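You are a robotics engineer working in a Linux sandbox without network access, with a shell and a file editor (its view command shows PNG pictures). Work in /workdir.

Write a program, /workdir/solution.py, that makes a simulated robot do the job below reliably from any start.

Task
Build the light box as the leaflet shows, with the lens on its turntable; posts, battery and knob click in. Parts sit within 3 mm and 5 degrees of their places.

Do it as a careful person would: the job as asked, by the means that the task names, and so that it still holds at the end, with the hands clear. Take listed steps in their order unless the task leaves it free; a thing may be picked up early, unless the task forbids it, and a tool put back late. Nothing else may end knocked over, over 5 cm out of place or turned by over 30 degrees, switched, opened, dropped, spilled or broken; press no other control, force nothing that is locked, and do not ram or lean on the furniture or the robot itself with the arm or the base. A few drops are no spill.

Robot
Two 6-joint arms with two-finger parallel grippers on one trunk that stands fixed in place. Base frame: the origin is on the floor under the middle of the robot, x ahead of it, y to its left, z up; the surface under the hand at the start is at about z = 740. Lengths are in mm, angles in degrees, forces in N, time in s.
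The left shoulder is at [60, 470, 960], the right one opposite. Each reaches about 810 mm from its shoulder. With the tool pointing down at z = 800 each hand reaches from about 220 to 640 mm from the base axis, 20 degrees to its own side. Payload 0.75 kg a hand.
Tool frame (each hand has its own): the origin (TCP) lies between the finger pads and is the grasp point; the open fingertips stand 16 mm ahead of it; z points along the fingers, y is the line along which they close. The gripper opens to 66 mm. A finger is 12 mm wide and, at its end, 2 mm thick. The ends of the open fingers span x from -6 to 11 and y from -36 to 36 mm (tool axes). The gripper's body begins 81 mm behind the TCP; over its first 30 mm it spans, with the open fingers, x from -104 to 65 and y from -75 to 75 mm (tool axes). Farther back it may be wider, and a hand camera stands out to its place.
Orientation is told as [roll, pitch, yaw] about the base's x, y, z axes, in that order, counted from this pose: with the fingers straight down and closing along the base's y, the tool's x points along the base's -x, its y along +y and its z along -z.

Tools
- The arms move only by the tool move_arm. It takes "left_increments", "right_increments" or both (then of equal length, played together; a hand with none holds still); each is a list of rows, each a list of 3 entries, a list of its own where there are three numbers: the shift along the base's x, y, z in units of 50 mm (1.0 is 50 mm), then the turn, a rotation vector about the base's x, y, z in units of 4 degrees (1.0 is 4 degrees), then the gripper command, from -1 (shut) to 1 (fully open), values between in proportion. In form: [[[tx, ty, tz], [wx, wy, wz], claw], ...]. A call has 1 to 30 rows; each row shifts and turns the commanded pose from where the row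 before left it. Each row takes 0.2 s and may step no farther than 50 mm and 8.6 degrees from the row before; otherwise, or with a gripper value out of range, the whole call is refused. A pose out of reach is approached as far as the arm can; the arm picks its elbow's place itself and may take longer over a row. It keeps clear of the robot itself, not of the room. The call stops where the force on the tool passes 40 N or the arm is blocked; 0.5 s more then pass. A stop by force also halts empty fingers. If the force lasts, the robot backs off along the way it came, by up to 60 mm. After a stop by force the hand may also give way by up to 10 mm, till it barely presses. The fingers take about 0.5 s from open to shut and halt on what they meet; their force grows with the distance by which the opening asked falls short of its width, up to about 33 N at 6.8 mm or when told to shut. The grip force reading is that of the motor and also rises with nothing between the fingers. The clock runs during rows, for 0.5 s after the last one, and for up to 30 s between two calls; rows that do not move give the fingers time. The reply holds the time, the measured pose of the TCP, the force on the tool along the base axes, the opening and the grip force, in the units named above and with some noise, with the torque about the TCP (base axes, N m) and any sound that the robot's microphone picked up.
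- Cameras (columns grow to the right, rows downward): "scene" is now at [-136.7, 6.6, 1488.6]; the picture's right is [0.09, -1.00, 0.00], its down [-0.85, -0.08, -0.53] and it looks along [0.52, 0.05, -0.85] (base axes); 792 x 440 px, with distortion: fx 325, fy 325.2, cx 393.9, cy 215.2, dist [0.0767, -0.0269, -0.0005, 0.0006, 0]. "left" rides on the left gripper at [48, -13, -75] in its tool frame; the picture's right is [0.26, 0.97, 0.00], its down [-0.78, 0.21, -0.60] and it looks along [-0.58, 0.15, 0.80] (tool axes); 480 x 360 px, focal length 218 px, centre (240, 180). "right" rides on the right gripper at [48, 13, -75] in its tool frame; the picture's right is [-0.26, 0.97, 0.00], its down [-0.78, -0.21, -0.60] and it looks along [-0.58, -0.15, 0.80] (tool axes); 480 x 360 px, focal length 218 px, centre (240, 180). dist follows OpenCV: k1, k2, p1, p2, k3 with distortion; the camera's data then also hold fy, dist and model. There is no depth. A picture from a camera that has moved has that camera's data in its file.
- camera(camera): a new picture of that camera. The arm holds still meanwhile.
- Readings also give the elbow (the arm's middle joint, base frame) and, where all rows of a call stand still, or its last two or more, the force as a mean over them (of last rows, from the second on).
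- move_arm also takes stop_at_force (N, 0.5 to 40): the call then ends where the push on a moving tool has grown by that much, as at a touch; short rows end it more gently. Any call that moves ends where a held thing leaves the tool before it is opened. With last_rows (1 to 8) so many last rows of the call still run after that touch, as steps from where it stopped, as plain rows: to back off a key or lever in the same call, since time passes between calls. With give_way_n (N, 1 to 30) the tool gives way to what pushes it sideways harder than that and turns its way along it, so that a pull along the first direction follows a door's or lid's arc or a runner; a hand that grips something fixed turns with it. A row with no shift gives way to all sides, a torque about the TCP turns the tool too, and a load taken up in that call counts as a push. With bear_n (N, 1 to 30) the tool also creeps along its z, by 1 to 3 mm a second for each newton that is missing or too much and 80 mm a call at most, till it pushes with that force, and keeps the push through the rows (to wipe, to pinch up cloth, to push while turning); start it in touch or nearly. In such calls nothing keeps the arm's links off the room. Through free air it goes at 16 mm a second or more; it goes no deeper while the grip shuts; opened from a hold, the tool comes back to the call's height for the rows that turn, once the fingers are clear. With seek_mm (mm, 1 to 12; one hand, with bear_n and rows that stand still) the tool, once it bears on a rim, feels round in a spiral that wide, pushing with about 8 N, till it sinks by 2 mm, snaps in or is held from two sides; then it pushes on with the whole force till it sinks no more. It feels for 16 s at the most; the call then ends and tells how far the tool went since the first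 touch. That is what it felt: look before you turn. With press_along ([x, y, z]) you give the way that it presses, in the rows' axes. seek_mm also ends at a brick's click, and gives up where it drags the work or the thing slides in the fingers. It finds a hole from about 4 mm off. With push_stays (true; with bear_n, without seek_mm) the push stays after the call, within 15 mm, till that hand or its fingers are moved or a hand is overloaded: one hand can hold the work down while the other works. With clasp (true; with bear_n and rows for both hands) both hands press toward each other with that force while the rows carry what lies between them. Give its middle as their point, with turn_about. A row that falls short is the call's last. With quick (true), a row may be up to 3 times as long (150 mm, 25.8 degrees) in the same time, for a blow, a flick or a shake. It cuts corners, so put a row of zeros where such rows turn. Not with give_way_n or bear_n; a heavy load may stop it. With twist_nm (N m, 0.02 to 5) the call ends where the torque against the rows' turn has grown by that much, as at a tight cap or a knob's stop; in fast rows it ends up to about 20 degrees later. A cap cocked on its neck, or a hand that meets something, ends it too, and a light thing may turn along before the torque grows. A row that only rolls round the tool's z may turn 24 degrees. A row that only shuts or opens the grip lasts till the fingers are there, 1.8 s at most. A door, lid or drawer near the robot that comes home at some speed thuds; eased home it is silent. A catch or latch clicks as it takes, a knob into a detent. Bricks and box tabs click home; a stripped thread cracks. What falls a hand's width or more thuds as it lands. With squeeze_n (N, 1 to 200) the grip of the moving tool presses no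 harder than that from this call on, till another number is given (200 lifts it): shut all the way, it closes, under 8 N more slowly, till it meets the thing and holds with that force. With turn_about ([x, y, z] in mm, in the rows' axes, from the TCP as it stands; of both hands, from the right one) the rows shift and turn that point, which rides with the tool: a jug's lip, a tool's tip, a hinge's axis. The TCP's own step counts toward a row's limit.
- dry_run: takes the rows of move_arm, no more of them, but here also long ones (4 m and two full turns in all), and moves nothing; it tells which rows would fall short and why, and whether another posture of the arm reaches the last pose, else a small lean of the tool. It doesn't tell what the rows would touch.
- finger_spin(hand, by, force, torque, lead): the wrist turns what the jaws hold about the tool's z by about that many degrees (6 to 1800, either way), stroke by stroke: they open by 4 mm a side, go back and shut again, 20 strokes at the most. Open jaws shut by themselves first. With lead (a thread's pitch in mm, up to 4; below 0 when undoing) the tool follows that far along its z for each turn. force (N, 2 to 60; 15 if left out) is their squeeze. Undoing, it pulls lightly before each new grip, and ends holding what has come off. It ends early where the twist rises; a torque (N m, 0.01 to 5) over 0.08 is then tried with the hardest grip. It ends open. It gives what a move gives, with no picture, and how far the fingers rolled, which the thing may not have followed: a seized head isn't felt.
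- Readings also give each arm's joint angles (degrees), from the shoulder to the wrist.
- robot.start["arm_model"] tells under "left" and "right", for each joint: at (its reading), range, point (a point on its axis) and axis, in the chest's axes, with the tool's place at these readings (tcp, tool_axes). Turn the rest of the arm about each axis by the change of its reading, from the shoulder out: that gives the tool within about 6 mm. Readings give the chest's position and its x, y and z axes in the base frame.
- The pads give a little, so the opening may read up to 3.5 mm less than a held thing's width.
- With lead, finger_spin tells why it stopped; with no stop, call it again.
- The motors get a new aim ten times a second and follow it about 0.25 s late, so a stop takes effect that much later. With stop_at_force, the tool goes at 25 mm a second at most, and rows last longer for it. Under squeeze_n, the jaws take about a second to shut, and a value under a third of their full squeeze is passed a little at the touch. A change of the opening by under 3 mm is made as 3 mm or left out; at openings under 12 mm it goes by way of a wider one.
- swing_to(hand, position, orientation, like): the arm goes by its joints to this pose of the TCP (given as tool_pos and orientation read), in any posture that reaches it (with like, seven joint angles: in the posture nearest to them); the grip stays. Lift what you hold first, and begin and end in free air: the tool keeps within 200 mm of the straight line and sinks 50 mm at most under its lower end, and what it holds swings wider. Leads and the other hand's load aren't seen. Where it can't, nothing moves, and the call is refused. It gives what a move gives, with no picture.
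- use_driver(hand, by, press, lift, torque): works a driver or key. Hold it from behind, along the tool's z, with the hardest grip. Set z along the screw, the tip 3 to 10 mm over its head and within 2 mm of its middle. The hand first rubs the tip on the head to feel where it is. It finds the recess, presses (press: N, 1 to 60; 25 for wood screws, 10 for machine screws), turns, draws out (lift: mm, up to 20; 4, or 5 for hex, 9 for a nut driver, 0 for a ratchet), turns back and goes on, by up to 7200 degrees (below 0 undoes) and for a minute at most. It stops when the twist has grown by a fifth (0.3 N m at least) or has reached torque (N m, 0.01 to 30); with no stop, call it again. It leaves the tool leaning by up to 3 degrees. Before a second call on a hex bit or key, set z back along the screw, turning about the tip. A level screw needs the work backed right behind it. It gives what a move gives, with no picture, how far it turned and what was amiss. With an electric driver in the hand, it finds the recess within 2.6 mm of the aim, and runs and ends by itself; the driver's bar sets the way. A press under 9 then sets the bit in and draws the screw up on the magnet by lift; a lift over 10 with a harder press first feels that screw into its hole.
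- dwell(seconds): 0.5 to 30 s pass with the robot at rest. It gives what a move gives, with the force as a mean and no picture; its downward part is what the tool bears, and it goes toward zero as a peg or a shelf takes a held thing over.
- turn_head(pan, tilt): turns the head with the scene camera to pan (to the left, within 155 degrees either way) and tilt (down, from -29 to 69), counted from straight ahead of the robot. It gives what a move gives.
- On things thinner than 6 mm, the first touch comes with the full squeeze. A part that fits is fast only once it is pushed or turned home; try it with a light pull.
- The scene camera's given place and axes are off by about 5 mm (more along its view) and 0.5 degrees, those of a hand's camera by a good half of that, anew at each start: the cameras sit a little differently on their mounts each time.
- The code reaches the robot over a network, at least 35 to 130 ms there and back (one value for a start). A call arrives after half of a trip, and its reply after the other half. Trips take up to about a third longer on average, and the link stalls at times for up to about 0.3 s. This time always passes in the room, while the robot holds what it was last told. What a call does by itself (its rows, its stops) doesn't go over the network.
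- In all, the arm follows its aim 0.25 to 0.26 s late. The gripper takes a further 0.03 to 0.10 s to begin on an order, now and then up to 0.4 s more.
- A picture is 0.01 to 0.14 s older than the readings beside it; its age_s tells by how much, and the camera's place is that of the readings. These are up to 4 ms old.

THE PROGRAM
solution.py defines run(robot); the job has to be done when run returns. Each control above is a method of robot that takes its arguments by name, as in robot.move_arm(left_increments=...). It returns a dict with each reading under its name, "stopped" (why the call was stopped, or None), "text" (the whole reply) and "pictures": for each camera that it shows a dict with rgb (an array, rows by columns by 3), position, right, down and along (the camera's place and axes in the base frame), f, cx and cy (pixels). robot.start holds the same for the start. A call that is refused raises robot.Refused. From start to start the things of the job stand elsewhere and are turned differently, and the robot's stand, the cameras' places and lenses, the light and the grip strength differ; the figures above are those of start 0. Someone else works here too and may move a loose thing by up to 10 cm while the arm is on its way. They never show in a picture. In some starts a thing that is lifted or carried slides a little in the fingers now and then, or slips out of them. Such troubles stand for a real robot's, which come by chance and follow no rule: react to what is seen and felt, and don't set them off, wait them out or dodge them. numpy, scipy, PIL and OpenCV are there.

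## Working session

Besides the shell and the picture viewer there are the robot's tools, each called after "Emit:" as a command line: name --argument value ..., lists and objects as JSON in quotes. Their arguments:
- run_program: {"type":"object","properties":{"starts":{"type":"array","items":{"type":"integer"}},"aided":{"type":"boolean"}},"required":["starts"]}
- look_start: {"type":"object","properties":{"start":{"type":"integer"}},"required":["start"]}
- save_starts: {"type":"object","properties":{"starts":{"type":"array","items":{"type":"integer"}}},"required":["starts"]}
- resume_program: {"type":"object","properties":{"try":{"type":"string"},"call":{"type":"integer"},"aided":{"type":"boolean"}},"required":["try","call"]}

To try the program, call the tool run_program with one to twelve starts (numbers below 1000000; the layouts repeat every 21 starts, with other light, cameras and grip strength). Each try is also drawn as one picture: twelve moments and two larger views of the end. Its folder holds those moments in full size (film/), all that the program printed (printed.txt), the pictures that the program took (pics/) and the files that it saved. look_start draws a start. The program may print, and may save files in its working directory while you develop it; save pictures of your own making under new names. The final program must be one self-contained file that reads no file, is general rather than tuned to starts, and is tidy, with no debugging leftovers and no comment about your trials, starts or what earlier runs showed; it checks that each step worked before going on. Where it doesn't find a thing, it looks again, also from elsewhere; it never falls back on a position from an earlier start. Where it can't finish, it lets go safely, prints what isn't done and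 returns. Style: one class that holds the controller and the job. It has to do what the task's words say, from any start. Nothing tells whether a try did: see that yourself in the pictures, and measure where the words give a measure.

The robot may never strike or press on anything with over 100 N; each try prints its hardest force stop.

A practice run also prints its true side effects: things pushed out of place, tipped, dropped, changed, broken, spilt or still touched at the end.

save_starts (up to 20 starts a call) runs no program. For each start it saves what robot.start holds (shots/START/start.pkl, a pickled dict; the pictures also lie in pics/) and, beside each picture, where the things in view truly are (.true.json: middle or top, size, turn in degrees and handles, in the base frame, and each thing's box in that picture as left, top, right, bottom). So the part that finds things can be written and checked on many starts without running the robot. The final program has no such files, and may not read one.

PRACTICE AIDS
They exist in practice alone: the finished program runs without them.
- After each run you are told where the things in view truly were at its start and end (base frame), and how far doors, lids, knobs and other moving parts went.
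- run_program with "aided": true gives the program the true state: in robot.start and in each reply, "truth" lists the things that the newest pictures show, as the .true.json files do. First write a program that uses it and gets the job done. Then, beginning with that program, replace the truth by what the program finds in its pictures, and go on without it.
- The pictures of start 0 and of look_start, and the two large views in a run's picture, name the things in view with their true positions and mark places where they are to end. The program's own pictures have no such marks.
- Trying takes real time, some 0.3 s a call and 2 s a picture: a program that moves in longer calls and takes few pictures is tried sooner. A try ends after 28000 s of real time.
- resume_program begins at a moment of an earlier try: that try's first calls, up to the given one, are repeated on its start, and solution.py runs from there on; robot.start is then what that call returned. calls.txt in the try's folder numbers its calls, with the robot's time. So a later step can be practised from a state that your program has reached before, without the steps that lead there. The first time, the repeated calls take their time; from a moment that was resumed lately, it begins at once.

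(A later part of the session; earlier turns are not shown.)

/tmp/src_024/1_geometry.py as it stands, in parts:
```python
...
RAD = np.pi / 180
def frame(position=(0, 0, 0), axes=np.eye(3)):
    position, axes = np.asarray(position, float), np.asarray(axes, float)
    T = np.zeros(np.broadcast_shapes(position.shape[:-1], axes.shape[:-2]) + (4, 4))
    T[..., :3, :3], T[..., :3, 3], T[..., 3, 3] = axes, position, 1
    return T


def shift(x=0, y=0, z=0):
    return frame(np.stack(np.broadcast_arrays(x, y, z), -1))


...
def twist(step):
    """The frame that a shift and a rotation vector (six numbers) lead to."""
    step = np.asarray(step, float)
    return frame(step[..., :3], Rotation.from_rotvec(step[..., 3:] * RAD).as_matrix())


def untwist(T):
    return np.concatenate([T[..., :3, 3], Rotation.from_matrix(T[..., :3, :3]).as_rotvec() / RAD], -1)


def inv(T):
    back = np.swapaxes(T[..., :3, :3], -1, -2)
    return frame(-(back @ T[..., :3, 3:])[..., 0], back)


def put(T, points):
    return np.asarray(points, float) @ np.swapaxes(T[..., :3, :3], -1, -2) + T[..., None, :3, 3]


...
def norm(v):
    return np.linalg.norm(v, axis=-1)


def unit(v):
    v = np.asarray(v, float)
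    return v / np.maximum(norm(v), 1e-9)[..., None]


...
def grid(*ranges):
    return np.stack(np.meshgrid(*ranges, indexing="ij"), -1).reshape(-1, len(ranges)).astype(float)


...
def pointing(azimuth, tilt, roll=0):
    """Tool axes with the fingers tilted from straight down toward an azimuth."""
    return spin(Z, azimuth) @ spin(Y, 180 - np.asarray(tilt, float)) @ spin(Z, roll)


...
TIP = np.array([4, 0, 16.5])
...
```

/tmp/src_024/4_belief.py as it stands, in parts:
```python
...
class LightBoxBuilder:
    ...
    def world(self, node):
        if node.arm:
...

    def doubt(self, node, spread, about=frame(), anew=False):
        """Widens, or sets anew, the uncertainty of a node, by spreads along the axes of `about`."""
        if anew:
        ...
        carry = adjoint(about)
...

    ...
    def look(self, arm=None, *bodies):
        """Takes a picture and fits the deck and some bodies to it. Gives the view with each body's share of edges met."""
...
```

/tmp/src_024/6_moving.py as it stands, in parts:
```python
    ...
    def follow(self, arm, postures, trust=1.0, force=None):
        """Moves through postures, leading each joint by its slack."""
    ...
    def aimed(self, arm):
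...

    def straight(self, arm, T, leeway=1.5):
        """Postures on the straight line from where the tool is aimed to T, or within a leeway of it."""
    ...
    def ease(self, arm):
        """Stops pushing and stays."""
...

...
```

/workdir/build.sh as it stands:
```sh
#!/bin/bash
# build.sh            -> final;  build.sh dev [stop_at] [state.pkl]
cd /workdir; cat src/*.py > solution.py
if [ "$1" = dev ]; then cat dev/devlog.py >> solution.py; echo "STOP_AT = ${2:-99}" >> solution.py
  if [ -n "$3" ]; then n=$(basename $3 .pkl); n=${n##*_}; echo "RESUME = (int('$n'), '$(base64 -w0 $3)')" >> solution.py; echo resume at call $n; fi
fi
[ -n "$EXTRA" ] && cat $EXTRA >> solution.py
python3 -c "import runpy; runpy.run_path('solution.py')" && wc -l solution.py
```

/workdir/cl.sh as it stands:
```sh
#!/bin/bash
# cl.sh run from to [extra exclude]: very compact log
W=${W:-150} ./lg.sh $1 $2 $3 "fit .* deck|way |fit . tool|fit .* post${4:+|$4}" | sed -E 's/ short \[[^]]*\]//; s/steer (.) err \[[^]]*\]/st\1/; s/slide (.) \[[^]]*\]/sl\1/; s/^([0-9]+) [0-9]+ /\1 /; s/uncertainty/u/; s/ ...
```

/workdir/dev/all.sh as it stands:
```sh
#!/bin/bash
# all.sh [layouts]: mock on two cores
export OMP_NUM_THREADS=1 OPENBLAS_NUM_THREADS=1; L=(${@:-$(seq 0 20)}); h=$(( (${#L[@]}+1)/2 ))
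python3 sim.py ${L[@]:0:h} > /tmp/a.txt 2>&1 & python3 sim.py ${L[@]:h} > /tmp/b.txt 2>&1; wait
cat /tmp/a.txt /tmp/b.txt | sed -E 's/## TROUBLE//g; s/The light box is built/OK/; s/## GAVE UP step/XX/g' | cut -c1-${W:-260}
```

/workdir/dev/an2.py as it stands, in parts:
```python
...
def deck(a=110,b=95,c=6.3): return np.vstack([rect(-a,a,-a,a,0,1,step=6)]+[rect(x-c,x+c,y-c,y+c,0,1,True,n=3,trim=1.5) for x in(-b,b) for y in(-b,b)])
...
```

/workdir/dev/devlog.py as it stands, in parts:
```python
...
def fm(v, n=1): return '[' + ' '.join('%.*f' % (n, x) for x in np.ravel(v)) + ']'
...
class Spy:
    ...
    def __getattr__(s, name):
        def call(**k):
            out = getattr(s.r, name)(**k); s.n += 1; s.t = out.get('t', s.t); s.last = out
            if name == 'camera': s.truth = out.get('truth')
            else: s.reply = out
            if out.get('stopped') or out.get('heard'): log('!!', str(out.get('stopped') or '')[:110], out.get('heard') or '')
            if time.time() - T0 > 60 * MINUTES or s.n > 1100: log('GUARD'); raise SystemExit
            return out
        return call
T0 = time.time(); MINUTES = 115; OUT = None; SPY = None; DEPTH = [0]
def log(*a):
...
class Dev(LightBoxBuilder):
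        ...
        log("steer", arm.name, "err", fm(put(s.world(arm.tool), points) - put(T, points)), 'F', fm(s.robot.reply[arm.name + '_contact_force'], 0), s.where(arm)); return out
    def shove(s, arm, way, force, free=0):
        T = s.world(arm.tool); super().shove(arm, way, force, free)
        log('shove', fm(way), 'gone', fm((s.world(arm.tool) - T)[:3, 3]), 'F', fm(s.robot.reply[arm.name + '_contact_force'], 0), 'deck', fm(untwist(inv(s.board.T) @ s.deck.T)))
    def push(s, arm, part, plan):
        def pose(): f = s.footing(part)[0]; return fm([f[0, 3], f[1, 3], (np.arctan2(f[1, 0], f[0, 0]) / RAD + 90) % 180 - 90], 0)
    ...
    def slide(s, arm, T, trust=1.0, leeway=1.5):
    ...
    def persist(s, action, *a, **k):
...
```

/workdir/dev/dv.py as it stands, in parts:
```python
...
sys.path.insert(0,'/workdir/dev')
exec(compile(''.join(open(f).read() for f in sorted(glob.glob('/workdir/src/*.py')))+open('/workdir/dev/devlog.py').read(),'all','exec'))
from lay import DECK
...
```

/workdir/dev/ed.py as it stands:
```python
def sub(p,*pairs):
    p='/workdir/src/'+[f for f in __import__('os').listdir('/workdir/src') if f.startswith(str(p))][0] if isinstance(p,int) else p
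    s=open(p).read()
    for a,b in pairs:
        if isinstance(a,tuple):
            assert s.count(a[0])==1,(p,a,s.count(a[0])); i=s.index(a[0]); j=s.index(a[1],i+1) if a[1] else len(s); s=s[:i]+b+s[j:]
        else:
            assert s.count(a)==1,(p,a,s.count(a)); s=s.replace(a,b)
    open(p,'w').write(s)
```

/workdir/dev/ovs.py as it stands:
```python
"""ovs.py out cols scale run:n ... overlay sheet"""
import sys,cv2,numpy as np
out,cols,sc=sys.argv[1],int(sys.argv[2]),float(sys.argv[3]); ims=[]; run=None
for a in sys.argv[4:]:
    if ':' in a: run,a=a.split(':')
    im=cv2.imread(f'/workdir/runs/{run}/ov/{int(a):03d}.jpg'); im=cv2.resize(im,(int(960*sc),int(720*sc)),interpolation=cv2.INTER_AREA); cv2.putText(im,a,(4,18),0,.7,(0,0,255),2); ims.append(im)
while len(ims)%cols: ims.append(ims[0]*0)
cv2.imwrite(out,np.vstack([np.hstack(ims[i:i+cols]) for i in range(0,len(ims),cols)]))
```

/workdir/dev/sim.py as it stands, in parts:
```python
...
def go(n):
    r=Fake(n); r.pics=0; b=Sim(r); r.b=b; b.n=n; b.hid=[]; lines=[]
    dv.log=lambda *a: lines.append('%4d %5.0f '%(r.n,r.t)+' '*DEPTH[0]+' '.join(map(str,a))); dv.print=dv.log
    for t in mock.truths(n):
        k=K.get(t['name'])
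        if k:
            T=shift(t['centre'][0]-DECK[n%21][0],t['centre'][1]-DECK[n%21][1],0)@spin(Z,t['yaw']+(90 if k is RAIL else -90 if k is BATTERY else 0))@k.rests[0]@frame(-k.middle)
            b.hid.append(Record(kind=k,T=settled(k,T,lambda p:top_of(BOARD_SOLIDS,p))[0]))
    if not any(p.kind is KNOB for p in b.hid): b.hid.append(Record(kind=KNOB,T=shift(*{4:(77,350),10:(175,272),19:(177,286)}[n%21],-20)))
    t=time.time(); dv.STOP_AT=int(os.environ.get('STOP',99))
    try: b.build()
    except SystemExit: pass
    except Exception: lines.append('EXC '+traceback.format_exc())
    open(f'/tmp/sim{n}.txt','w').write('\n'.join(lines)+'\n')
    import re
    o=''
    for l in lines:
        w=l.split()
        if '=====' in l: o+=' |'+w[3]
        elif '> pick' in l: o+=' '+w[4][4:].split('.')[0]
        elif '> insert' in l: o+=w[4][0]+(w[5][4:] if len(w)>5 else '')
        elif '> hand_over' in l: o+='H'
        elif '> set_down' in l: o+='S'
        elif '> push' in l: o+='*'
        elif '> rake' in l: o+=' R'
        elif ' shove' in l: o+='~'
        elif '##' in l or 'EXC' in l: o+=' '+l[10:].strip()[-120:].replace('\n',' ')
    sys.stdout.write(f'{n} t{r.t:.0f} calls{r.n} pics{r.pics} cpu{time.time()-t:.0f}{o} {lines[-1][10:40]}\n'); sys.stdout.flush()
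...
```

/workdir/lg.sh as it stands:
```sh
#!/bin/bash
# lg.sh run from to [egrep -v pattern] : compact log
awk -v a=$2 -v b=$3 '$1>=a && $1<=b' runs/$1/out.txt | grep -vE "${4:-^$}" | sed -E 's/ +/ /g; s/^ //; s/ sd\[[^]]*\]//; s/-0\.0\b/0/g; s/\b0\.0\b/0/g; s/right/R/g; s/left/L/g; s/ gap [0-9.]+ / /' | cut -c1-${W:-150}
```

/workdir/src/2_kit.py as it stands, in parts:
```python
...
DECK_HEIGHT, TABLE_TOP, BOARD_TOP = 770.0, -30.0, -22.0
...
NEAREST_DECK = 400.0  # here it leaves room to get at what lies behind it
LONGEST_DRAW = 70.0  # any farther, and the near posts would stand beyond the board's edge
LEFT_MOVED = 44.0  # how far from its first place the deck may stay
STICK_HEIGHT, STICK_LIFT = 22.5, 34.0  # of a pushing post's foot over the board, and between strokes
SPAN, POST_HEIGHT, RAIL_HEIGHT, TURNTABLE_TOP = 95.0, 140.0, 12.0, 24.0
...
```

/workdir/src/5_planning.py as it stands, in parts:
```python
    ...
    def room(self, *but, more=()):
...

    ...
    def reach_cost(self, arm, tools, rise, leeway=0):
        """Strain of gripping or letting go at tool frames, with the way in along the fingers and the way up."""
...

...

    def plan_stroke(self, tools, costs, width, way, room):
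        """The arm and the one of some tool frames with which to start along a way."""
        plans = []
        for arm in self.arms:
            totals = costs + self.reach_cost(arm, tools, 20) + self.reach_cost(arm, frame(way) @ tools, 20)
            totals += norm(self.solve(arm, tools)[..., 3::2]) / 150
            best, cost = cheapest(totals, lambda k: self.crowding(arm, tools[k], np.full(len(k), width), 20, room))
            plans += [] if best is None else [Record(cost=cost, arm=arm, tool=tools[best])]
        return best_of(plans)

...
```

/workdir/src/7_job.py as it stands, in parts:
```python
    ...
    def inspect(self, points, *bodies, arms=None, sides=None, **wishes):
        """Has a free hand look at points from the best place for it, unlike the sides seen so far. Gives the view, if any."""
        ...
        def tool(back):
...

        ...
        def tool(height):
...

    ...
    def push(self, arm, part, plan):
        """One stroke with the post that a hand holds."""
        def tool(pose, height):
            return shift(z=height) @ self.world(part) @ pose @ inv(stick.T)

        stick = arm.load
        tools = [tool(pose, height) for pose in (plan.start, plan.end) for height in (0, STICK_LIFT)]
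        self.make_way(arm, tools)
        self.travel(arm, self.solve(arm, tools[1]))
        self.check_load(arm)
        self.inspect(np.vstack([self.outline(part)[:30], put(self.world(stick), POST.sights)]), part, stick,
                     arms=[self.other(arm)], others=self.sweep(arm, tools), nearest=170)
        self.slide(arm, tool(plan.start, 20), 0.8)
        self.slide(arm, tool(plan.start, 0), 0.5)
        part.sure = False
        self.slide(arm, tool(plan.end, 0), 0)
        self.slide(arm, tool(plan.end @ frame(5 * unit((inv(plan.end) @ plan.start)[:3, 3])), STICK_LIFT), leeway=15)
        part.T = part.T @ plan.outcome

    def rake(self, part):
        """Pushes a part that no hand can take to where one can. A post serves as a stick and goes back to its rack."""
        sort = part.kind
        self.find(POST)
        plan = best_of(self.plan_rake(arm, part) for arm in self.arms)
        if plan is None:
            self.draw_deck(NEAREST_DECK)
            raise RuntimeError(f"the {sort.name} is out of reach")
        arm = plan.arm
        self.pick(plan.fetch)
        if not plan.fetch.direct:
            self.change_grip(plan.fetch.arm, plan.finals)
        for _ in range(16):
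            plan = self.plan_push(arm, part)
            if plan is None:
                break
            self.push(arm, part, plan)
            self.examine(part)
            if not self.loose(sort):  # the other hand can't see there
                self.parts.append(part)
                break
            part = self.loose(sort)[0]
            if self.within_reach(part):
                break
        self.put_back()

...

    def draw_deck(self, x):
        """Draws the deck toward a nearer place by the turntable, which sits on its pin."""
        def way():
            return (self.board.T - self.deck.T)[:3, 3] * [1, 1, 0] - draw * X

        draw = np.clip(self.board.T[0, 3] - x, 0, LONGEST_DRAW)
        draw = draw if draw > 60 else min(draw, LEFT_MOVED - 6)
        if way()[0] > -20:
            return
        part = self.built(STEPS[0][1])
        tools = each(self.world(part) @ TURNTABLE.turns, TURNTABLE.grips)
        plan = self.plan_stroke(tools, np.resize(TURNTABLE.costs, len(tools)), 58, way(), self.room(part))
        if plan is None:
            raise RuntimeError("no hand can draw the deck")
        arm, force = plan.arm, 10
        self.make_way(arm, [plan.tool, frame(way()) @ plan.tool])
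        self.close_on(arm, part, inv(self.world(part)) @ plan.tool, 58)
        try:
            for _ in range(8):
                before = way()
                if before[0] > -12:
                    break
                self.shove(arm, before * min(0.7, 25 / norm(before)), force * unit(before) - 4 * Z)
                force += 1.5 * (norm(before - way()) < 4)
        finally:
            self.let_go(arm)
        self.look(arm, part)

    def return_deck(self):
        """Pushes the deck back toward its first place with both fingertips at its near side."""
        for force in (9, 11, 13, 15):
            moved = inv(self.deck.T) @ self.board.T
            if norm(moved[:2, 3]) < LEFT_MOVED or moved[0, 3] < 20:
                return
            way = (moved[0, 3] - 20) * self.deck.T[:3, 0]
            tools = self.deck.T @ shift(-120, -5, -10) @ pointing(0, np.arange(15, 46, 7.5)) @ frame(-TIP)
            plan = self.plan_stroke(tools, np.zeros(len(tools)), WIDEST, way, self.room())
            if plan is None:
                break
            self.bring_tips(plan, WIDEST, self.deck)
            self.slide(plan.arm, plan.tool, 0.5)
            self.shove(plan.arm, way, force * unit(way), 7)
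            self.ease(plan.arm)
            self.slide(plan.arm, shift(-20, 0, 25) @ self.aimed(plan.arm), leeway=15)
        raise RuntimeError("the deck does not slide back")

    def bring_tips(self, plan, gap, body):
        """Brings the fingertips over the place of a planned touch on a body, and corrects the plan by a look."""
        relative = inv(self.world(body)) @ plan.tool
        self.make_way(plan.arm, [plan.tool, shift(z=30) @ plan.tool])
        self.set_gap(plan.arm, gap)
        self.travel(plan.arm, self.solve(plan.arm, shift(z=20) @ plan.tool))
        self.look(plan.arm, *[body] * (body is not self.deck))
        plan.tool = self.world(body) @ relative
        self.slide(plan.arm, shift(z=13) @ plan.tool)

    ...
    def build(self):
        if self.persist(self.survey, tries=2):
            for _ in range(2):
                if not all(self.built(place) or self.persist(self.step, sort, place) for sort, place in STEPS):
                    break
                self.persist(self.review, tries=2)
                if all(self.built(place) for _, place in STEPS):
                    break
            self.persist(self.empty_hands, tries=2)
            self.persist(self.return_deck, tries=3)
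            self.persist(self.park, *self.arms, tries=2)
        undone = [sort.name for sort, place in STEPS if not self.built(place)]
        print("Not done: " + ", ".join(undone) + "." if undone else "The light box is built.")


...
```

```bash
cd /workdir/dev; grep -n -A4 "^def pointing" ../src/1_geometry.py | cut -c1-170; grep -n "self.arms = " ../src/*.py | cut -c1-170; python3 - <<'E'
from ed import sub
sub(7,("""            self.draw_deck(NEAREST_DECK)
""","""            part.sure = False
            self.draw_deck(NEAREST_DECK)
"""),
("""                self.parts.append(part)
                break""","""                self.parts, self.illusions = self.parts + [part], []
                break"""),
(("    def shove(","    def draw_deck"),'''    def shove(self, arm, way, force):
        """Goes along a way with a force. Gives how far the hand got on the level."""
        start = self.world(arm.tool)
        with suppress(InterruptedError):
            self.follow(arm, self.straight(arm, frame(way) @ self.aimed(arm)), 0, force)
        arm.aim = arm.read
        return (self.world(arm.tool) - start)[:3, 3] * [1, 1, 0]

'''),
("""                self.shove(arm, before * min(0.7, 25 / norm(before)), force * unit(before) - 4 * Z)
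""","""                gone = self.shove(arm, before * min(0.7, 25 / norm(before)), force * unit(before) - 4 * Z)
                self.deck.T = frame(gone) @ self.deck.T
                self.doubt(self.deck, [3, 3, 0.1, 0.02, 0.02, 1 + norm(gone) / 15])
                self.look(arm)
"""),
(("    def return_deck(","    def bring_tips"),'''    def return_deck(self):
        """Walks the deck back toward its first place: a fingertip pushes at the end of its near side that lags."""
        for force in range(9, 17):
            moved = untwist(inv(self.board.T) @ self.deck.T)
            if norm(moved[:2]) < LEFT_MOVED or moved[0] > -25:
                return
            aside, ahead = np.copysign(70, moved[5]), self.deck.T[:3, 0]
            tools = self.deck.T @ shift(-120, aside, -10) @ pointing(-aside / 3, np.arange(30, 61, 7.5)) @ frame(-TIP)
            plan = self.plan_stroke(tools, np.zeros(len(tools)), 0, 24 * ahead, self.room(), [self.arms[int(aside < 0)]])
            if plan is None:
                break
            self.bring_tips(plan, 0, self.deck)
            self.slide(plan.arm, plan.tool, 0.5)
            gone = max(self.shove(plan.arm, 24 * ahead, force * ahead) @ ahead - 8, 0)
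            swing = np.array([GYRATION**2, 0, 0, 0, 0, -aside / RAD]) / (GYRATION**2 + aside**2)
            self.deck.T = self.deck.T @ twist(gone * swing)
            self.doubt(self.deck, [2 + gone / 5, 2 + gone / 5, 0.1, 0.02, 0.02, 1 + gone / 8])
            self.ease(plan.arm)
            self.slide(plan.arm, frame(25 * Z - 20 * ahead) @ self.aimed(plan.arm), leeway=15)
            self.inspect(put(self.deck.T, grid([-112, -60, 0], [-112, 0, 112], [2])), nearest=220)
        raise RuntimeError("the deck does not slide back")

'''),
("self.persist(self.return_deck, tries=3)","self.persist(self.return_deck, tries=2)"))
sub(5,("def plan_stroke(self, tools, costs, width, way, room):","def plan_stroke(self, tools, costs, width, way, room, arms=None):"),
("""        plans = []
        for arm in self.arms:
            totals = costs + self.reach_cost(arm, tools, 20)""","""        plans = []
        for arm in arms or self.arms:
            totals = costs + self.reach_cost(arm, tools, 20)"""))
sub(2,("LEFT_MOVED = 44.0","GYRATION = 90.0  # the radius at which the deck's friction acts\nLEFT_MOVED = 44.0"))
sub('/workdir/dev/devlog.py',("""    def shove(s, arm, way, force, free=0):
        T = s.world(arm.tool); super().shove(arm, way, force, free)""","""    def shove(s, arm, way, force):
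        T = s.world(arm.tool); out = super().shove(arm, way, force)"""),("fm(untwist(inv(s.board.T) @ s.deck.T)))\n    def push","fm(untwist(inv(s.board.T) @ s.deck.T))); return out\n    def push"))
E
sed -i 's/,768)/,770)/; s/\[n%21\],-20)/[n%21],-22)/' sim.py; grep -n "shove\|return_deck" sim.py; cd ..; ./build.sh dev; cd dev; W=300 ./all.sh 7 10; grep -A40 return_deck /tmp/sim7.txt | cut -c1-150 | head -30
```

```text
87:def pointing(azimuth, tilt, roll=0):
88-    """Tool axes with the fingers tilted from straight down toward an azimuth."""
89-    return spin(Z, azimuth) @ spin(Y, 180 - np.asarray(tilt, float)) @ spin(Z, roll)
90-
91-
../src/4_belief.py:54:        self.arms = [self.new_arm("left", -1), self.new_arm("right", 1)]
64:        elif ' shove' in l: o+='~'
2376 solution.py
7 t991 calls462 pics161 cpu35 |0 2r |1~~~ 1r |2 R 1**l 8S 2r |3 14S 4r |4 1r |5 1l |6 1l |7 1l |8 10l18 |9 7Hr |10 1l |11 10Hl |12 2r |13 8r |14 2r~~~  OK.
10 t922 calls435 pics154 cpu33 |0 1r |1~~~ 0r |2 R 1*l 8S 2r |3 3r |4 1r |5 1l |6 1l |7 1l |8 10Hr |9 6Hr |10 2l |11 7r |12 2r |13 4r |14 2r~~~  OK.
 432   928 > return_deck
 433   929  gap left 0 -> 0.0
 433   929  way left [66 33 111 -91 29 124] 5
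 436   939  slide left [347.9 58.5 787.5] short [-0.0 0.0 0.0] F [-0 1 1] gap 17.4 
 437   940  slide left [347.9 58.5 774.5] short [0.0 0.0 0.0] F [-0 1 1] gap 17.4 
 438   942  shove [24.0 0.0 0.0] gone [24.0 -0.0 0.0] F [-0 1 1] deck [-64.0 0.0 0.0 0.0 0.0 0.0]
 440   944  slide left [351.9 58.5 799.5] short [0.0 0.0 -0.0] F [-0 1 1] gap 17.4 
 440   944  way left [65 26 119 -115 21 139] 2
 442   947  gap left 66.0 -> 66.0
 443   948  gap right 0 -> 0.0
 443   948  way right [66 32 113 -89 31 126] 4
 446   958  slide right [352.0 -77.2 787.5] short [-0.0 -0.0 -0.0] F [-0 1 0] gap 21.4 
 447   959  slide right [352.0 -77.2 774.5] short [0.0 0.0 0.0] F [-0 1 0] gap 21.4 
 448   961  shove [23.9 -2.1 0.0] gone [23.9 -2.1 0.0] F [-0 1 0] deck [-54.0 0.0 0.0 0.0 0.0 -4.9]
 450   963  slide right [356.0 -77.5 799.5] short [0.0 -0.0 0.0] F [-0 1 0] gap 21.4 
 450   963  way right [69 27 116 -90 33 92] 3
 452   967  gap right 66.0 -> 66.0
 453   968  gap left 0 -> 0.0
 453   968  way left [65 36 112 -108 34 140] 2
 455   971  slide left [366.1 58.4 786.2] short [0.0 0.0 0.0] F [-0 1 1] gap 17.4 
 456   972  slide left [366.1 58.4 773.2] short [-0.0 -0.0 0.0] F [-0 1 1] gap 17.4 
 457   974  shove [24.0 0.0 0.0] gone [24.0 0.0 0.0] F [-0 1 1] deck [-44.1 -0.9 0.0 0.0 0.0 0.0]
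 459   976  slide left [370.1 58.4 798.2] short [0.0 -0.0 0.0] F [-0 1 1] gap 17.4 
 459   976  way right [68 22 92 -35 61 2] 3
 460   981 way right PARK 3
 461   986 way left PARK 4
 462   991 The light box is built.
```

```bash
cd /workdir/dev; python3 - <<'E'
from ed import sub
sub(7,("""            tools = self.deck.T @ shift(-120, aside, -10) @ pointing(-aside / 3, np.arange(30, 61, 7.5)) @ frame(-TIP)
""","""            choices = grid([-aside / 3, -aside / 2], np.arange(30, 61, 7.5), np.arange(-90, 91, 30))
            tools = self.deck.T @ shift(-120, aside, -10) @ pointing(*choices.T) @ frame(-TIP)
"""))
E
cd ..; W=130 ./cl.sh 024_start112 378 388 | tail -n 14; echo; W=130 ./cl.sh 024_start114 280 290 | tail -n 12; echo;  W=130 ./cl.sh 024_start125 117 136 | tail -n 30
```

```text
379 gap R 66.0 -> 66.0
380 detect battery 0.94 [150.0 -150.5 -7.0] yaw52
380 battery turn [0 0 0] top yaw 142 [139.0]
380 fR battery n70 met1.00 [1.2 0.6 1.0 0 9.1 0] err[-0.8 -2.0 -0.3] t90
380 > pick cost14.0 pad[-0 -5 32] way[0.61 0.79 0.00]
382 fR battery n70 met0.99 [0 0.4 0.4 0.1 -0.1 0] err[-0.8 -1.9 -0.4] t90
383 slR F [-8 -4 1] 
384 stR F [-8 -3 2] 
385 stR F [-8 -2 2] 
386 stR F [-12 -6 12] 
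387 slR F [8 3 -3] 
387 > recover
387 ===== 3 battery deck [485.7 -22.9 769.6 0 -0.1 0.6]
387 > examine battery

282 battery turn [0 0 0] top yaw -160 [-173.0]
282 fR battery n36 met0.98 [-4.0 15.2 11.9 4.8 6.1 19.8] err[-0.7 -0.2 -0.7] t90
282 > push L battery at [88 146 15] stick [35 181] [127 143]
287 fR battery n63 met0.90 [0 -0.2 0.1 0 -0.1 0] err[-0.8 -0.4 -0.5] t90
288 slL F [-3 4 1] feet[74.1 179.4 5.9]
289 slL F [-1 1 1] feet[76.2 179.1 -12.5]
289 ## TROUBLE the L arm can't go straight there
289 > recover
290 slL F [4 -6 -6] feet[74.9 182.1 28.7]
290 ===== 3 battery deck [454.4 -63.9 768.0 -0.1 0 2.0]
290 > put_back
290 > insert L

117 MEASURED lens [1.0 -1.1 1.1] sure True clicked False
117 ===== 2 knob deck [457.6 -166.4 768.8 0.1 0 1.5]
117 > examine knob
119 gap R 66.0 -> 64.8
120 detect knob 0.98 [211.5 -228.5 -19.0] yaw0
120 fR knob n45 met0.65 BOLD(0.38) [-2.6 -0.9 1.0 -8.1 2.7 0.1] err[-2.4 -2.0 -3.1] t26
120 > pick cost4.1 pad[-0 0 12] way[0.38 0.00 -0.92]
121 gap R 38.0 -> 37.8
123 fR knob n45 met0.73 BOLD(0.61) [1.1 0.2 -1.4 7.6 21.9 2.5] err[1.9 -3.2 -5.3] t26
123 ## TROUBLE the R arm can't go straight there
123 > recover
123 ===== 2 knob deck [457.6 -166.3 768.8 0.1 0 1.5]
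123 > examine knob
125 gap R 66.0 -> 65.6
126 detect knob 0.99 [212.2 -229.3 -19.0] yaw0
126 fR knob n46 met0.60 BOLD(0.27) [-3.3 -0.4 1.5 -11.8 4.1 0.2] err[-2.2 -1.7 -2.7] t26
126 > pick cost5.3 pad[-0 0 12] way[0.38 0.00 -0.92]
127 gap R 38.0 -> 37.8
129 fR knob n45 met0.76 BOLD(0.46) [0.6 0.5 -1.1 11.0 21.2 4.3] err[1.6 -3.2 -4.6] t26
129 ## TROUBLE the R arm can't go straight there
129 > recover
129 ===== 2 knob deck [457.6 -166.4 768.8 0.1 0 1.5]
129 > examine knob
131 gap R 66.0 -> 65.6
132 detect knob 0.99 [211.8 -229.3 -19.0] yaw0
132 fR knob n44 met0.81 BOLD(0.31) [-2.1 -0.4 0.2 0.6 24.6 -0.1] err[1.7 -3.7 -4.5] t26
132 > pick cost6.6 pad[0 0 12] way[0.79 -0.00 -0.61]
133 gap R 38.0 -> 37.8
135 fR knob n45 met0.80 [-0.9 0.9 0.5 -0.2 1.2 0.2] err[1.1 -3.0 -3.7] t26
136 slR F [-8 -0 0] 
```

```bash
cd /workdir/dev; python3 - <<'E'
from ed import sub
sub(7,("        self.slide(arm, tool(plan.end, 0), 0)\n","        self.slide(arm, tool(plan.end, 0), 0, 8)\n"))
E
cd ..; W=120 ./cl.sh 024_start121 612 650 | grep -v "^[0-9]* u " | tail -n 40; for s in 107 108 111 112 114 115 118 119 121 122 124 125; do echo "$s $(grep -h '=====' runs/024_start$s/out.txt | awk '{if(NR>1) printf "%s:%d ", k, $2-t; t=$2; k=$4}')"; done
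```

```text
617 slR F [3 8 -1] 
618 fL rail n101 met0.88 [0.5 -0.9 0.4 -0.3 0.4 0] err[0.4 -0.5 -7.6] t0
619 fR rail n88 met0.70 [0.2 0.9 -0.3 0 -0.2 0.3] err[0.3 -0.5 -7.5] t0
619 MEASURED rail [0.9 0.5 0.5] sure True clicked False
619 ===== 12 rail deck [481.0 -14.6 771.4 0 -0.2 4.2]
619 > pick cost2.7 pad[0 0 10] way[0.13 -0.00 -0.99]
621 fR rail n59 met0.92 [0.1 0.3 -0.2 0 0 0] err[-3.9 -0.3 -5.7] t0
622 slR F [-8 -5 0] 
623 stR F [-8 -4 2] 
624 stR F [1 1 2] 
625 gap R 0 -> 16.8
626 slR F [4 2 -4] feet[9.9 -205.9 7.2 199.4 -219.7 6.4]
627 fR rail n28 met0.83 [0.2 0.1 -1.1 0 -0.6 -0.1] err[-4.5 -0.1 -7.2] t0
627 > insert R
628 !! stopped in row 8 (R hand): the held thing L the tool; the commanded pose is now the measured one 
628 ## TROUBLE the R arm was stopped: stopped in row 8 (R hand): the held thing L the tool; the commanded pose is n
628 > recover
628 > abandon R
630 gap R 34.0 -> 33.9
631 slR F [0 0 -3] 
631 ===== 12 rail deck [481.1 -14.7 771.4 0 -0.2 4.2]
631 > examine rail
633 gap R 66.0 -> 66.1
634 detect rail 0.73 [60.1 -196.5 -14.0] yaw178
634 fR rail n96 met0.87 [-6.2 -0.9 -1.0 -0.1 -0.3 -1.4] err[-2.0 -1.3 -5.8] t0
634 > pick cost3.1 pad[0 0 10] way[-0.13 0.00 -0.99]
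635 gap R 34.0 -> 33.9
637 fR rail n60 met0.90 [0.1 -1.0 -0.3 0 -0.1 0.1] err[-1.9 -1.1 -5.9] t0
638 slR F [-7 -4 2] 
639 stR F [-6 -2 2] 
640 stR F [-9 -3 2] 
641 gap R 0 -> 16.8
642 slR F [-0 -0 -4] feet[208.4 -218.0 5.9 19.7 -195.3 6.3]
643 fR rail n27 met0.76 [-0.1 -0.1 -0.8 0 0.6 -0.3] err[-2.7 -1.5 -7.2] t0
643 > insert R
645 fR rail n27 met0.93 [-0.2 0.1 -0.1 0.1 0.1 0] err[-1.9 -0.2 -6.7] t1
647 fL rail n83 met0.89 [0 0 -0.8 0 0 0] err[-1.5 -0.9 -7.3] t1
648 slR F [9 9 1] feet[95.5 -95.7 167.4 -94.5 -95.6 166.4]
649 fL rail n83 met0.86 [-0.1 0.2 0 0 0 0] err[-1.4 -1.1 -8.1] t0
650 stR F [8 7 1] feet[96.3 -95.9 162.5 -93.7 -94.9 161.3]
107 0:39 1:73 2:252 2:123 3:192 4:54 5:66 6:56 7:40 8:121 9:153 10:103 11:58 12:51 13:51 
108 0:99 1:66 1:40 2:78 3:78 4:48 5:55 6:54 7:38 8:120 9:82 10:75 11:55 12:39 13:21 13:44 14:56 
111 0:43 1:82 2:46 3:97 4:64 5:54 6:51 7:44 8:144 9:147 10:67 11:53 12:62 13:49 14:0 14:0 14:0 14:0 14:0 14:0 
112 0:115 1:78 2:205 2:200 2:112 3:21 3:76 4:52 5:58 6:56 7:49 8:119 9:99 10:66 11:84 12:58 13:60 
114 0:50 1:64 2:184 2:135 3:115 3:368 4:56 5:67 6:67 7:44 8:71 9:159 10:86 11:59 12:47 
115 0:52 1:58 2:231 2:100 3:43 4:60 5:54 6:59 7:45 8:86 9:114 10:82 11:59 12:43 13:54 
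118 0:52 1:62 1:34 1:68 2:147 3:166 4:61 5:70 6:47 7:73 8:174 9:182 10:103 11:67 12:6 12:45 13:61 
119 0:58 1:73 1:68 2:188 3:159 4:57 5:62 6:49 7:64 8:70 9:99 10:60 11:71 12:34 13:50 
121 0:54 1:54 1:42 2:170 3:186 4:51 5:80 6:52 7:50 8:71 9:106 10:64 11:61 12:21 12:37 13:50 
122 0:48 1:37 2:43 3:69 4:70 5:59 6:61 7:54 8:79 9:80 10:125 11:52 12:7 12:116 13:52 
124 0:49 1:90 2:122 2:0 2:0 2:0 2:0 2:0 2:0 3:111 4:53 5:60 6:56 7:35 8:76 9:162 10:76 11:47 12:36 13:46 
125 0:39 1:63 1:25 2:8 2:9 2:36 3:51 4:61 5:55 6:60 7:42 8:68 9:97 10:121 11:64 12:48 13:55 
```

```bash
cd /workdir; grep -l "held thing left\|slipped out" runs/*/out.txt | tr '\n' ' '; echo; for f in $(grep -l "held thing left\|slipped out" runs/*/out.txt); do echo "$f: $(grep -B7 -m1 -E "held thing left|slipped out" $f | grep -E 'slide|gap|>|!!|TROUBLE' | sed -E 's/ +/ /g; s/short.*feet/feet/; s/stopped in//' | cut -c1-75 | tail -n 4 | tr '\n' '|')"; done; ls runs | sed 's/_.*//' | uniq -c | tail -n 12 | tr '\n' ' '; grep -h "thud" runs/*/out.txt | wc -l
```

```text
runs/023_start104/out.txt runs/023_start97/out.txt runs/024_start121/out.txt 
runs/023_start104/out.txt:  165 290 ## TROUBLE the right arm was stopped:  row 8 (right hand): the arm| 165 290 > recover| 165 290 > examine post| 166 292 !!  row 4 (right hand): the held thing left the tool; the commande|
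runs/023_start97/out.txt:  442 788 gap left 0 -> 19.2| 443 790 slide left [388.1 210.9 917.0] feet[-33.3 296.3 20.4]| 444 790 > insert left| 445 793 !!  row 9 (left hand): the held thing left the tool; the commanded|
runs/024_start121/out.txt:  625 1133 gap right 0 -> 16.8| 626 1134 slide right [602.8 -220.9 795.4] feet[9.9 -205.9 7.2 199.4 -219.7| 627 1134 > insert right| 628 1138 !!  row 8 (right hand): the held thing left the tool; the command|
      1 012       4 013      12 014       3 016      12 017       1 018       1 019       1 020       1 021       1 022      12 023      12 024 0
```

```bash
cd /workdir; ./build.sh dev
cd dev; W=210 ./all.sh 0 1 2 3 4 5 6 8 9 11 12 13 14 15 16 17 18 19 20 | sed -E 's/calls[0-9]+ pics[0-9]+ //; s/\|[0-9]+ /|/g'
```

```text
2377 solution.py
0 t793 cpu33 |1r |0r |2r |R 1*l 8S 4r |1r |1l |1l |1l |6l18 |7Hr |1l |7r |2r |3r |2r  OK.
1 t872 cpu39 |1l |1~~ 0r |R 1**l 8S 2r |8S 4r |1r |1l |1l |1l |8l18 |7Hr |1l |8r |2r |5r |2r  OK.
2 t962 cpu56 |1r |1~~ 0r |R 1***l 7S 2r |R 0*r 8S 4r |1r |1l |1l |1l |10Hr |7Hr |1l |7r |2r |3r |2r  OK.
3 t748 cpu40 |1r |1~~ 0r |3r |8S 3r |1r |1r |1l |1l |7Hr |7Hr |3l |3r |2r |2r |2r  OK.
4 t876 cpu45 |1l |1~~ 1r |4l |R 1*l 9S 4r |2r |1l |1l |1l |5l |7Hr |0l |10Hl |2r |5r |3r  OK.
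5 t721 cpu35 |1r |1r |4l |3r |1r |1l |1l |1l |3l |8l18 |0l |9Hl |2r |5r |3r  OK.
6 t942 cpu60 |1r |1~~ 0r |R 0*r 4r |R 1****l 8S 4r |1r |1r |1l |1l |7Hr |7Hr |3l |3r |2r |2r |2r  OK.
8 t778 cpu44 |0r |0r |R 1*l 6r |14S 4r |1r |1r |1r |1l |7Hr |7Hr |2l |3r |2r |2r |2r  OK.
9 t1114 cpu72 |1r |1~~ 0r |R 1*l 8S 2r |R 1********l R 0*r 5r |1r |1l |1l |1l |8Hr |7Hr |1l |7r |2r |2r |2r  OK.
11 t735 cpu27 |1r |1~~ 0r |3r |8S 4r |1r |1l |1l |1l |8Hr |7Hr |1l |7r |2r |3r |2r  OK.
12 t696 cpu25 |0r |0r |2r |3r |1r |1r |1r |1l |8Hr |7Hr |2l |3r |4r |2r |2r  OK.
13 t939 cpu40 |1r |1~~ 0r |R 1***l 4r |R 1*l 8S 4r |1r |1l |1l |1l |8Hr |7Hr |1l |7r |2r |3r |2r  OK.
14 t1122 cpu69 |1r |1~~~ 0r |R 1**l R 2****r 3r |R 1**l 4r |1r |1l |1l |1l |10l18 |6Hr |1l |10Hl |2r |8r |2r~~~  OK.
15 t860 cpu48 |1r |1~~ 0r |R 1**l 4r |14S 4r |1r |1l |1l |1l |7Hr |7Hr |1l |7r |2r |3r |2r  OK.
16 t1062 cpu66 |1r |1~~~ 1r |R 1***l 4r |R 2**r 8S 4r |1r |1l |1l |1l |10l18 |7Hr |1l |10Hl |2r |4r |2r~~~  OK.
17 t724 cpu42 |0r |0r |3r |7S 4r |1r |1r |1r |1l |6r |7Hr |8l18 |2r |2r |2r |2r  OK.
18 t905 cpu54 |1r |0r |R 0**r 4r |R 1**l 8S 4r |1r |1l |1l |1l |6l18 |7Hr |1l |7r |2r |3r |2r  OK.
19 t1012 cpu58 |2r |1~~~ 0r |R 1*l 8S 2r |R 0*r 3r |1r |1l |1l |1l |10Hr18 |6Hr |2l |7r |2r |4r |2r~~~  OK.
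20 t729 cpu28 |1r |1~~ 0r |3r |3r |1r |1r |1r |1l |8r18 |7Hr |8l18 |2r |3r |2r |2r  OK.
```

```bash
cd /workdir; grep -hE "push |expected" /tmp/sim9.txt | sed -E 's/ +/ /g' | cut -d' ' -f4- | paste - - | cut -c1-120; grep -hE "push |expected" runs/024_start114/out.txt | sed -E 's/ +/ /g' | cut -d' ' -f4- | grep -A1 battery | grep -v '^--' | paste - - | cut -c1-120 | head -14
```

```text
> push left knob at [179 256 27] stick [181 230] [173 329]	expected [172 346 27]
> push left battery at [76 150 -1] stick [22 166] [113 127]	expected [159 121 10]
> push left battery at [153 121 26] stick [180 182] [124 100]	expected [130 45 60]
> push left battery at [126 42 73] stick [90 98] [118 86]	expected [135 30 62]
> push left battery at [136 30 67] stick [105 87] [124 68]	expected [144 15 60]
> push left battery at [143 17 61] stick [92 35] [110 33]	expected [150 15 59]
> push left battery at [150 16 60] stick [140 82] [137 58]	expected [152 3 65]
> push left battery at [154 3 67] stick [141 67] [134 44]	expected [155 -8 74]
> push left battery at [156 -8 75] stick [114 42] [134 34]	expected [162 -14 69]
> push right battery at [161 -14 73] stick [210 -34] [188 -42]	expected [154 -14 63]
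> push left battery at [77 155 -1] stick [24 171] [115 132]	expected [160 125 10]
> push left battery at [88 147 16] stick [38 182] [124 133]	expected [141 97 13]
> push left battery at [88 146 15] stick [35 181] [127 143]	> push left battery at [87 146 17] stick [44 184] [124 127]
expected [143 90 11]	> push left battery at [87 145 16] stick [45 184] [124 125]
expected [141 89 10]	> push left battery at [91 140 8] stick [64 185] [114 100]
expected [143 72 23]	> push left battery at [102 129 -15] stick [89 184] [102 86]
expected [129 55 19]	> push left battery at [105 91 -75] stick [66 136] [109 103]
expected [129 64 -82]	> push left battery at [124 65 -84] stick [116 118] [145 42]
expected [134 0 68]	
```

```bash
cd /workdir; W=150 ./lg.sh 024_start114 262 283 "deck|tool|way " | sed -E 's/ chi[0-9]+//' | cut -c1-135 | head -24; python3 dev/ovs.py /tmp/o.png 2 0.7 024_start114:282 287
```

```text
262 531 fit L post n52 met0.92 [1.4 -4.7 -0.2 -0.5 -0.4 0.1] err[0.2 -2.0 1.1] t1
264 537 gap R 66.0 -> 65.9
265 537 fit R battery n70 met0.99 [0.1 -0.3 0.4 -0.1 -0.1 -0.1] err[-1.4 0.2 -0.2] t90
265 537 fit R post n98 met0.78 [-1.2 4.2 0.1 1.7 0.4 -0.4] err[-0.2 0 1.7] t1
266 538 slide L [507.3 116.5 929.5] short [0.2 0.9 -0.1] F [0 -0 1] feet[61.8 169.1 5.1]
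267 540 slide L [507.3 116.5 909.5] short [-1.1 -1.7 -1.0] F [1 -0 1] feet[64.6 172.4 -14.0]
268 543 slide L [598.5 77.9 909.6] short [14.5 16.8 2.7] F [-12 2 -1] feet[129.8 110.8 -17.6]
269 545 slide L [593.9 79.9 943.6] short [-2.3 -2.4 -1.9] F [0 -1 -4] feet[149.9 133.8 20.9]
269 545 expected [160 125 10]
269 545 > examine battery
271 547 detect battery 0.00 
271 547 detect battery 0.97 [87.7 149.3 -7.0] yaw89
271 547 battery turn [0 0 0] top yaw 179 [-169.0]
271 547 fit R battery n53 met0.94 [6.5 0 1.0 0 -16.6 -0.1] err[-0.9 0.4 -0.1] t90
271 547 > push L battery at [88 147 16] stick [38 182] [124 133]
274 560 fit L post n46 met0.31 REJECT [0.7 0.7 0.4 0.1 -0.2 0.1] err[26.7 -2.9 1.7] t23
276 567 fit R battery n66 met0.97 [-0.2 0.1 0 0 -0.1 0] err[-0.8 0.2 -0.1] t90
276 567 fit R post n101 met0.62 BOLD(0.04) [-0.1 55.2 5.0 23.7 0.1 -0.3] err[0.2 0.6 0.5] t24
277 570 slide L [512.6 120.7 931.9] short [0 1.5 -0.2] F [-0 0 1] feet[76.6 180.7 5.1]
278 571 slide L [512.6 120.7 911.9] short [0.5 0.3 0.7] F [-0 0 1] feet[77.2 180.2 -15.6]
279 574 slide L [599.4 72.9 911.9] short [-2.4 -2.0 -1.1] F [-3 4 0] feet[164.5 131.4 -13.9]
280 576 slide L [595.0 75.3 945.9] short [-0.8 -1.2 1.4] F [4 -5 -4] feet[157.6 133.4 17.5]
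280 576 expected [141 97 13]
280 576 > examine battery
```

```bash
cd /workdir; grep -hE "push |fit .* post" runs/024_start114/out.txt | awk '$1>283 && $1<400' | sed -E 's/ +/ /g; s/chi.*err/err/; s/ stick.*//; s/fit (.)[a-z]* post n[0-9]+/\1/' | cut -d' ' -f2,4- | tr '\n' ';' | cut -c1-2200; echo; for s in 107 112 115 118 119 121 111; do echo "$s: $(grep -hE "push |fit .* post" runs/024_start$s/out.txt | awk '/push/{p=1;printf "P "} /post/&&p{ if(match($0,/ t[0-9]+$/)) {printf "%s ", substr($0,RSTART+1); p=0}}')"; done
```

```text
285 l met0.66 BOLD(0.37) err[5.4 3.2 -0.4] t32;287 r met0.65 err[-0.2 1.6 -0.4] t32;294 l met0.87 err[-1.1 -4.3 3.2] t1;296 r met0.80 err[-2.3 -2.3 2.9] t1;299 r met0.70 err[-1.6 -1.2 2.0] t2;302 r met0.81 err[-1.4 -1.0 2.5] t2;304 r met0.85 err[-2.2 -0.5 1.8] t0;311 r met0.88 err[-1.5 -0.6 0.2] t0;319 l met0.74 err[-1.9 0.1 2.3] t0;325 l met0.84 err[-1.5 -2.4 2.0] t1;325 > push left battery at [87 146 17];328 l met0.94 err[0.0 -1.8 0.3] t1;330 r met0.84 err[-0.9 0.4 1.4] t1;336 > push left battery at [87 145 16];338 l met0.80 err[-0.4 -3.3 1.1] t5;340 r met0.74 BOLD(0.59) err[0.1 0.9 0.0] t5;348 > push left battery at [91 140 8];350 l met0.79 err[0.5 -2.9 1.6] t5;352 r met0.62 err[-1.0 -0.5 1.4] t5;358 > push left battery at [102 129 -15];361 l met0.72 BOLD(0.42) err[5.5 3.2 -2.4] t27;364 r met0.57 err[-1.8 1.6 -0.1] t27;370 > push left battery at [105 91 -75];372 l met0.95 BOLD(0.32) err[0.5 1.2 2.1] t11;374 r met0.85 err[-1.7 1.2 1.1] t11;380 > push left battery at [124 65 -84];383 l met0.92 err[0.5 0.2 0.6] t0;385 r met0.85 err[-0.8 1.4 0.4] t0;394 l met0.57 err[-1.5 -0.7 1.1] t1;396 r met0.91 err[-2.5 -0.5 0.9] t1;399 r met0.82 err[-2.0 -0.8 1.5] t1;

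107: P t1 P t0 P t0 P t1 
112: P t3 P t0 P t2 
115: P t1 
118: P t1 P t1 P t1 
119: P t1 P t1 P t1 
121: P t1 P t0 P t0 P t1 P t1 
111: 
```

View /tmp/o.png

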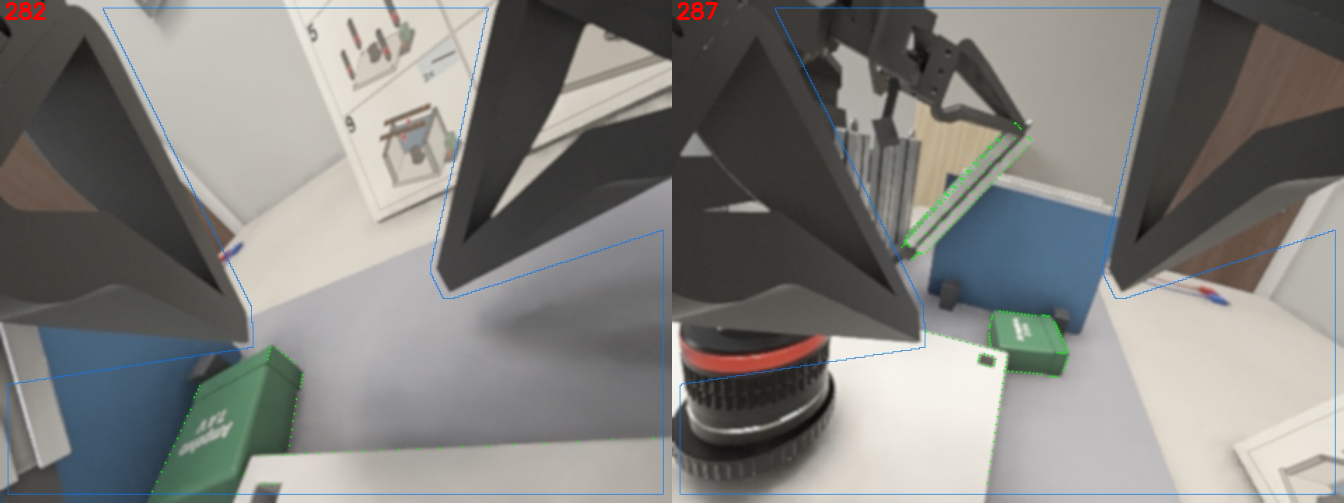

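```bash
cd /workdir/dev; python3 - <<'E'
from ed import sub
sub(5,(("        brushes = np.maximum(","    def plan_stick"),'''        brushes, jams = (np.maximum(np.minimum(gaps[:, :1], margin) - np.minimum.accumulate(gaps, 1), 0)
                         for margin in (11 if is_round else 5, 1))
        penalty = brushes**(3 if is_round else 2) / 3 + 4 * jams**2
        return self.board.T @ foot @ rods @ shift(z=STICK_HEIGHT), feet, penalty

'''))
E
cd ..; ./build.sh dev; cd dev; STOP=4 W=120 ./all.sh 9 6 13 0 14 16 18 4 | sed -E 's/calls[0-9]+ pics[0-9]+ //; s/\|[0-9]+ /|/g; s/slide.*//'; grep -hE "push |expected" /tmp/sim9.txt | sed -E 's/ +/ /g' | cut -d' ' -f4- | paste - - | cut -c1-120
```

```text
2379 solution.py
9 t441 cpu34 |1r |1~~ 0r |R 1*l 8S 2r |R 1**l 3r   
6 t433 cpu28 |1r |1~~ 0r |R 0*r 4r |R 1***l 9S 4r   
13 t421 cpu31 |1r |1~~ 0r |R 1***l 4r |R 1*l 8S 4r   
0 t291 cpu16 |1r |0r |2r |R 1*l 8S 4r   
14 t529 cpu43 |1r |1~~~ 0r |R 1**l R 2****r 3r |R 1**l 4r   
16 t450 cpu33 |1r |1~~~ 1r |R 1***l 4r |R 2**r 8S 4r   
18 t407 cpu28 |1r |0r |R 0**r 4r |R 1**l 8S 4r   
4 t323 cpu18 |1l |1~~ 1r |4l |R 1*l 9S 4r   
> push left knob at [179 256 27] stick [181 230] [173 329]	expected [172 346 27]
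> push left battery at [76 150 -1] stick [22 170] [120 156]	expected [144 117 -46]
> push left battery at [141 122 -23] stick [144 178] [118 82]	expected [144 46 24]
```

```bash
cd /workdir; sed -i 's/MINUTES = 115/MINUTES = 150/; s/s.n > 1100/s.n > 1300/' dev/devlog.py; ./build.sh dev; rm -rf /tmp/src_025; cp -r src /tmp/src_025; df -h /workdir | tail -1
```

```text
2379 solution.py
/dev/vda        252G  6.8G   75G   9% /
```

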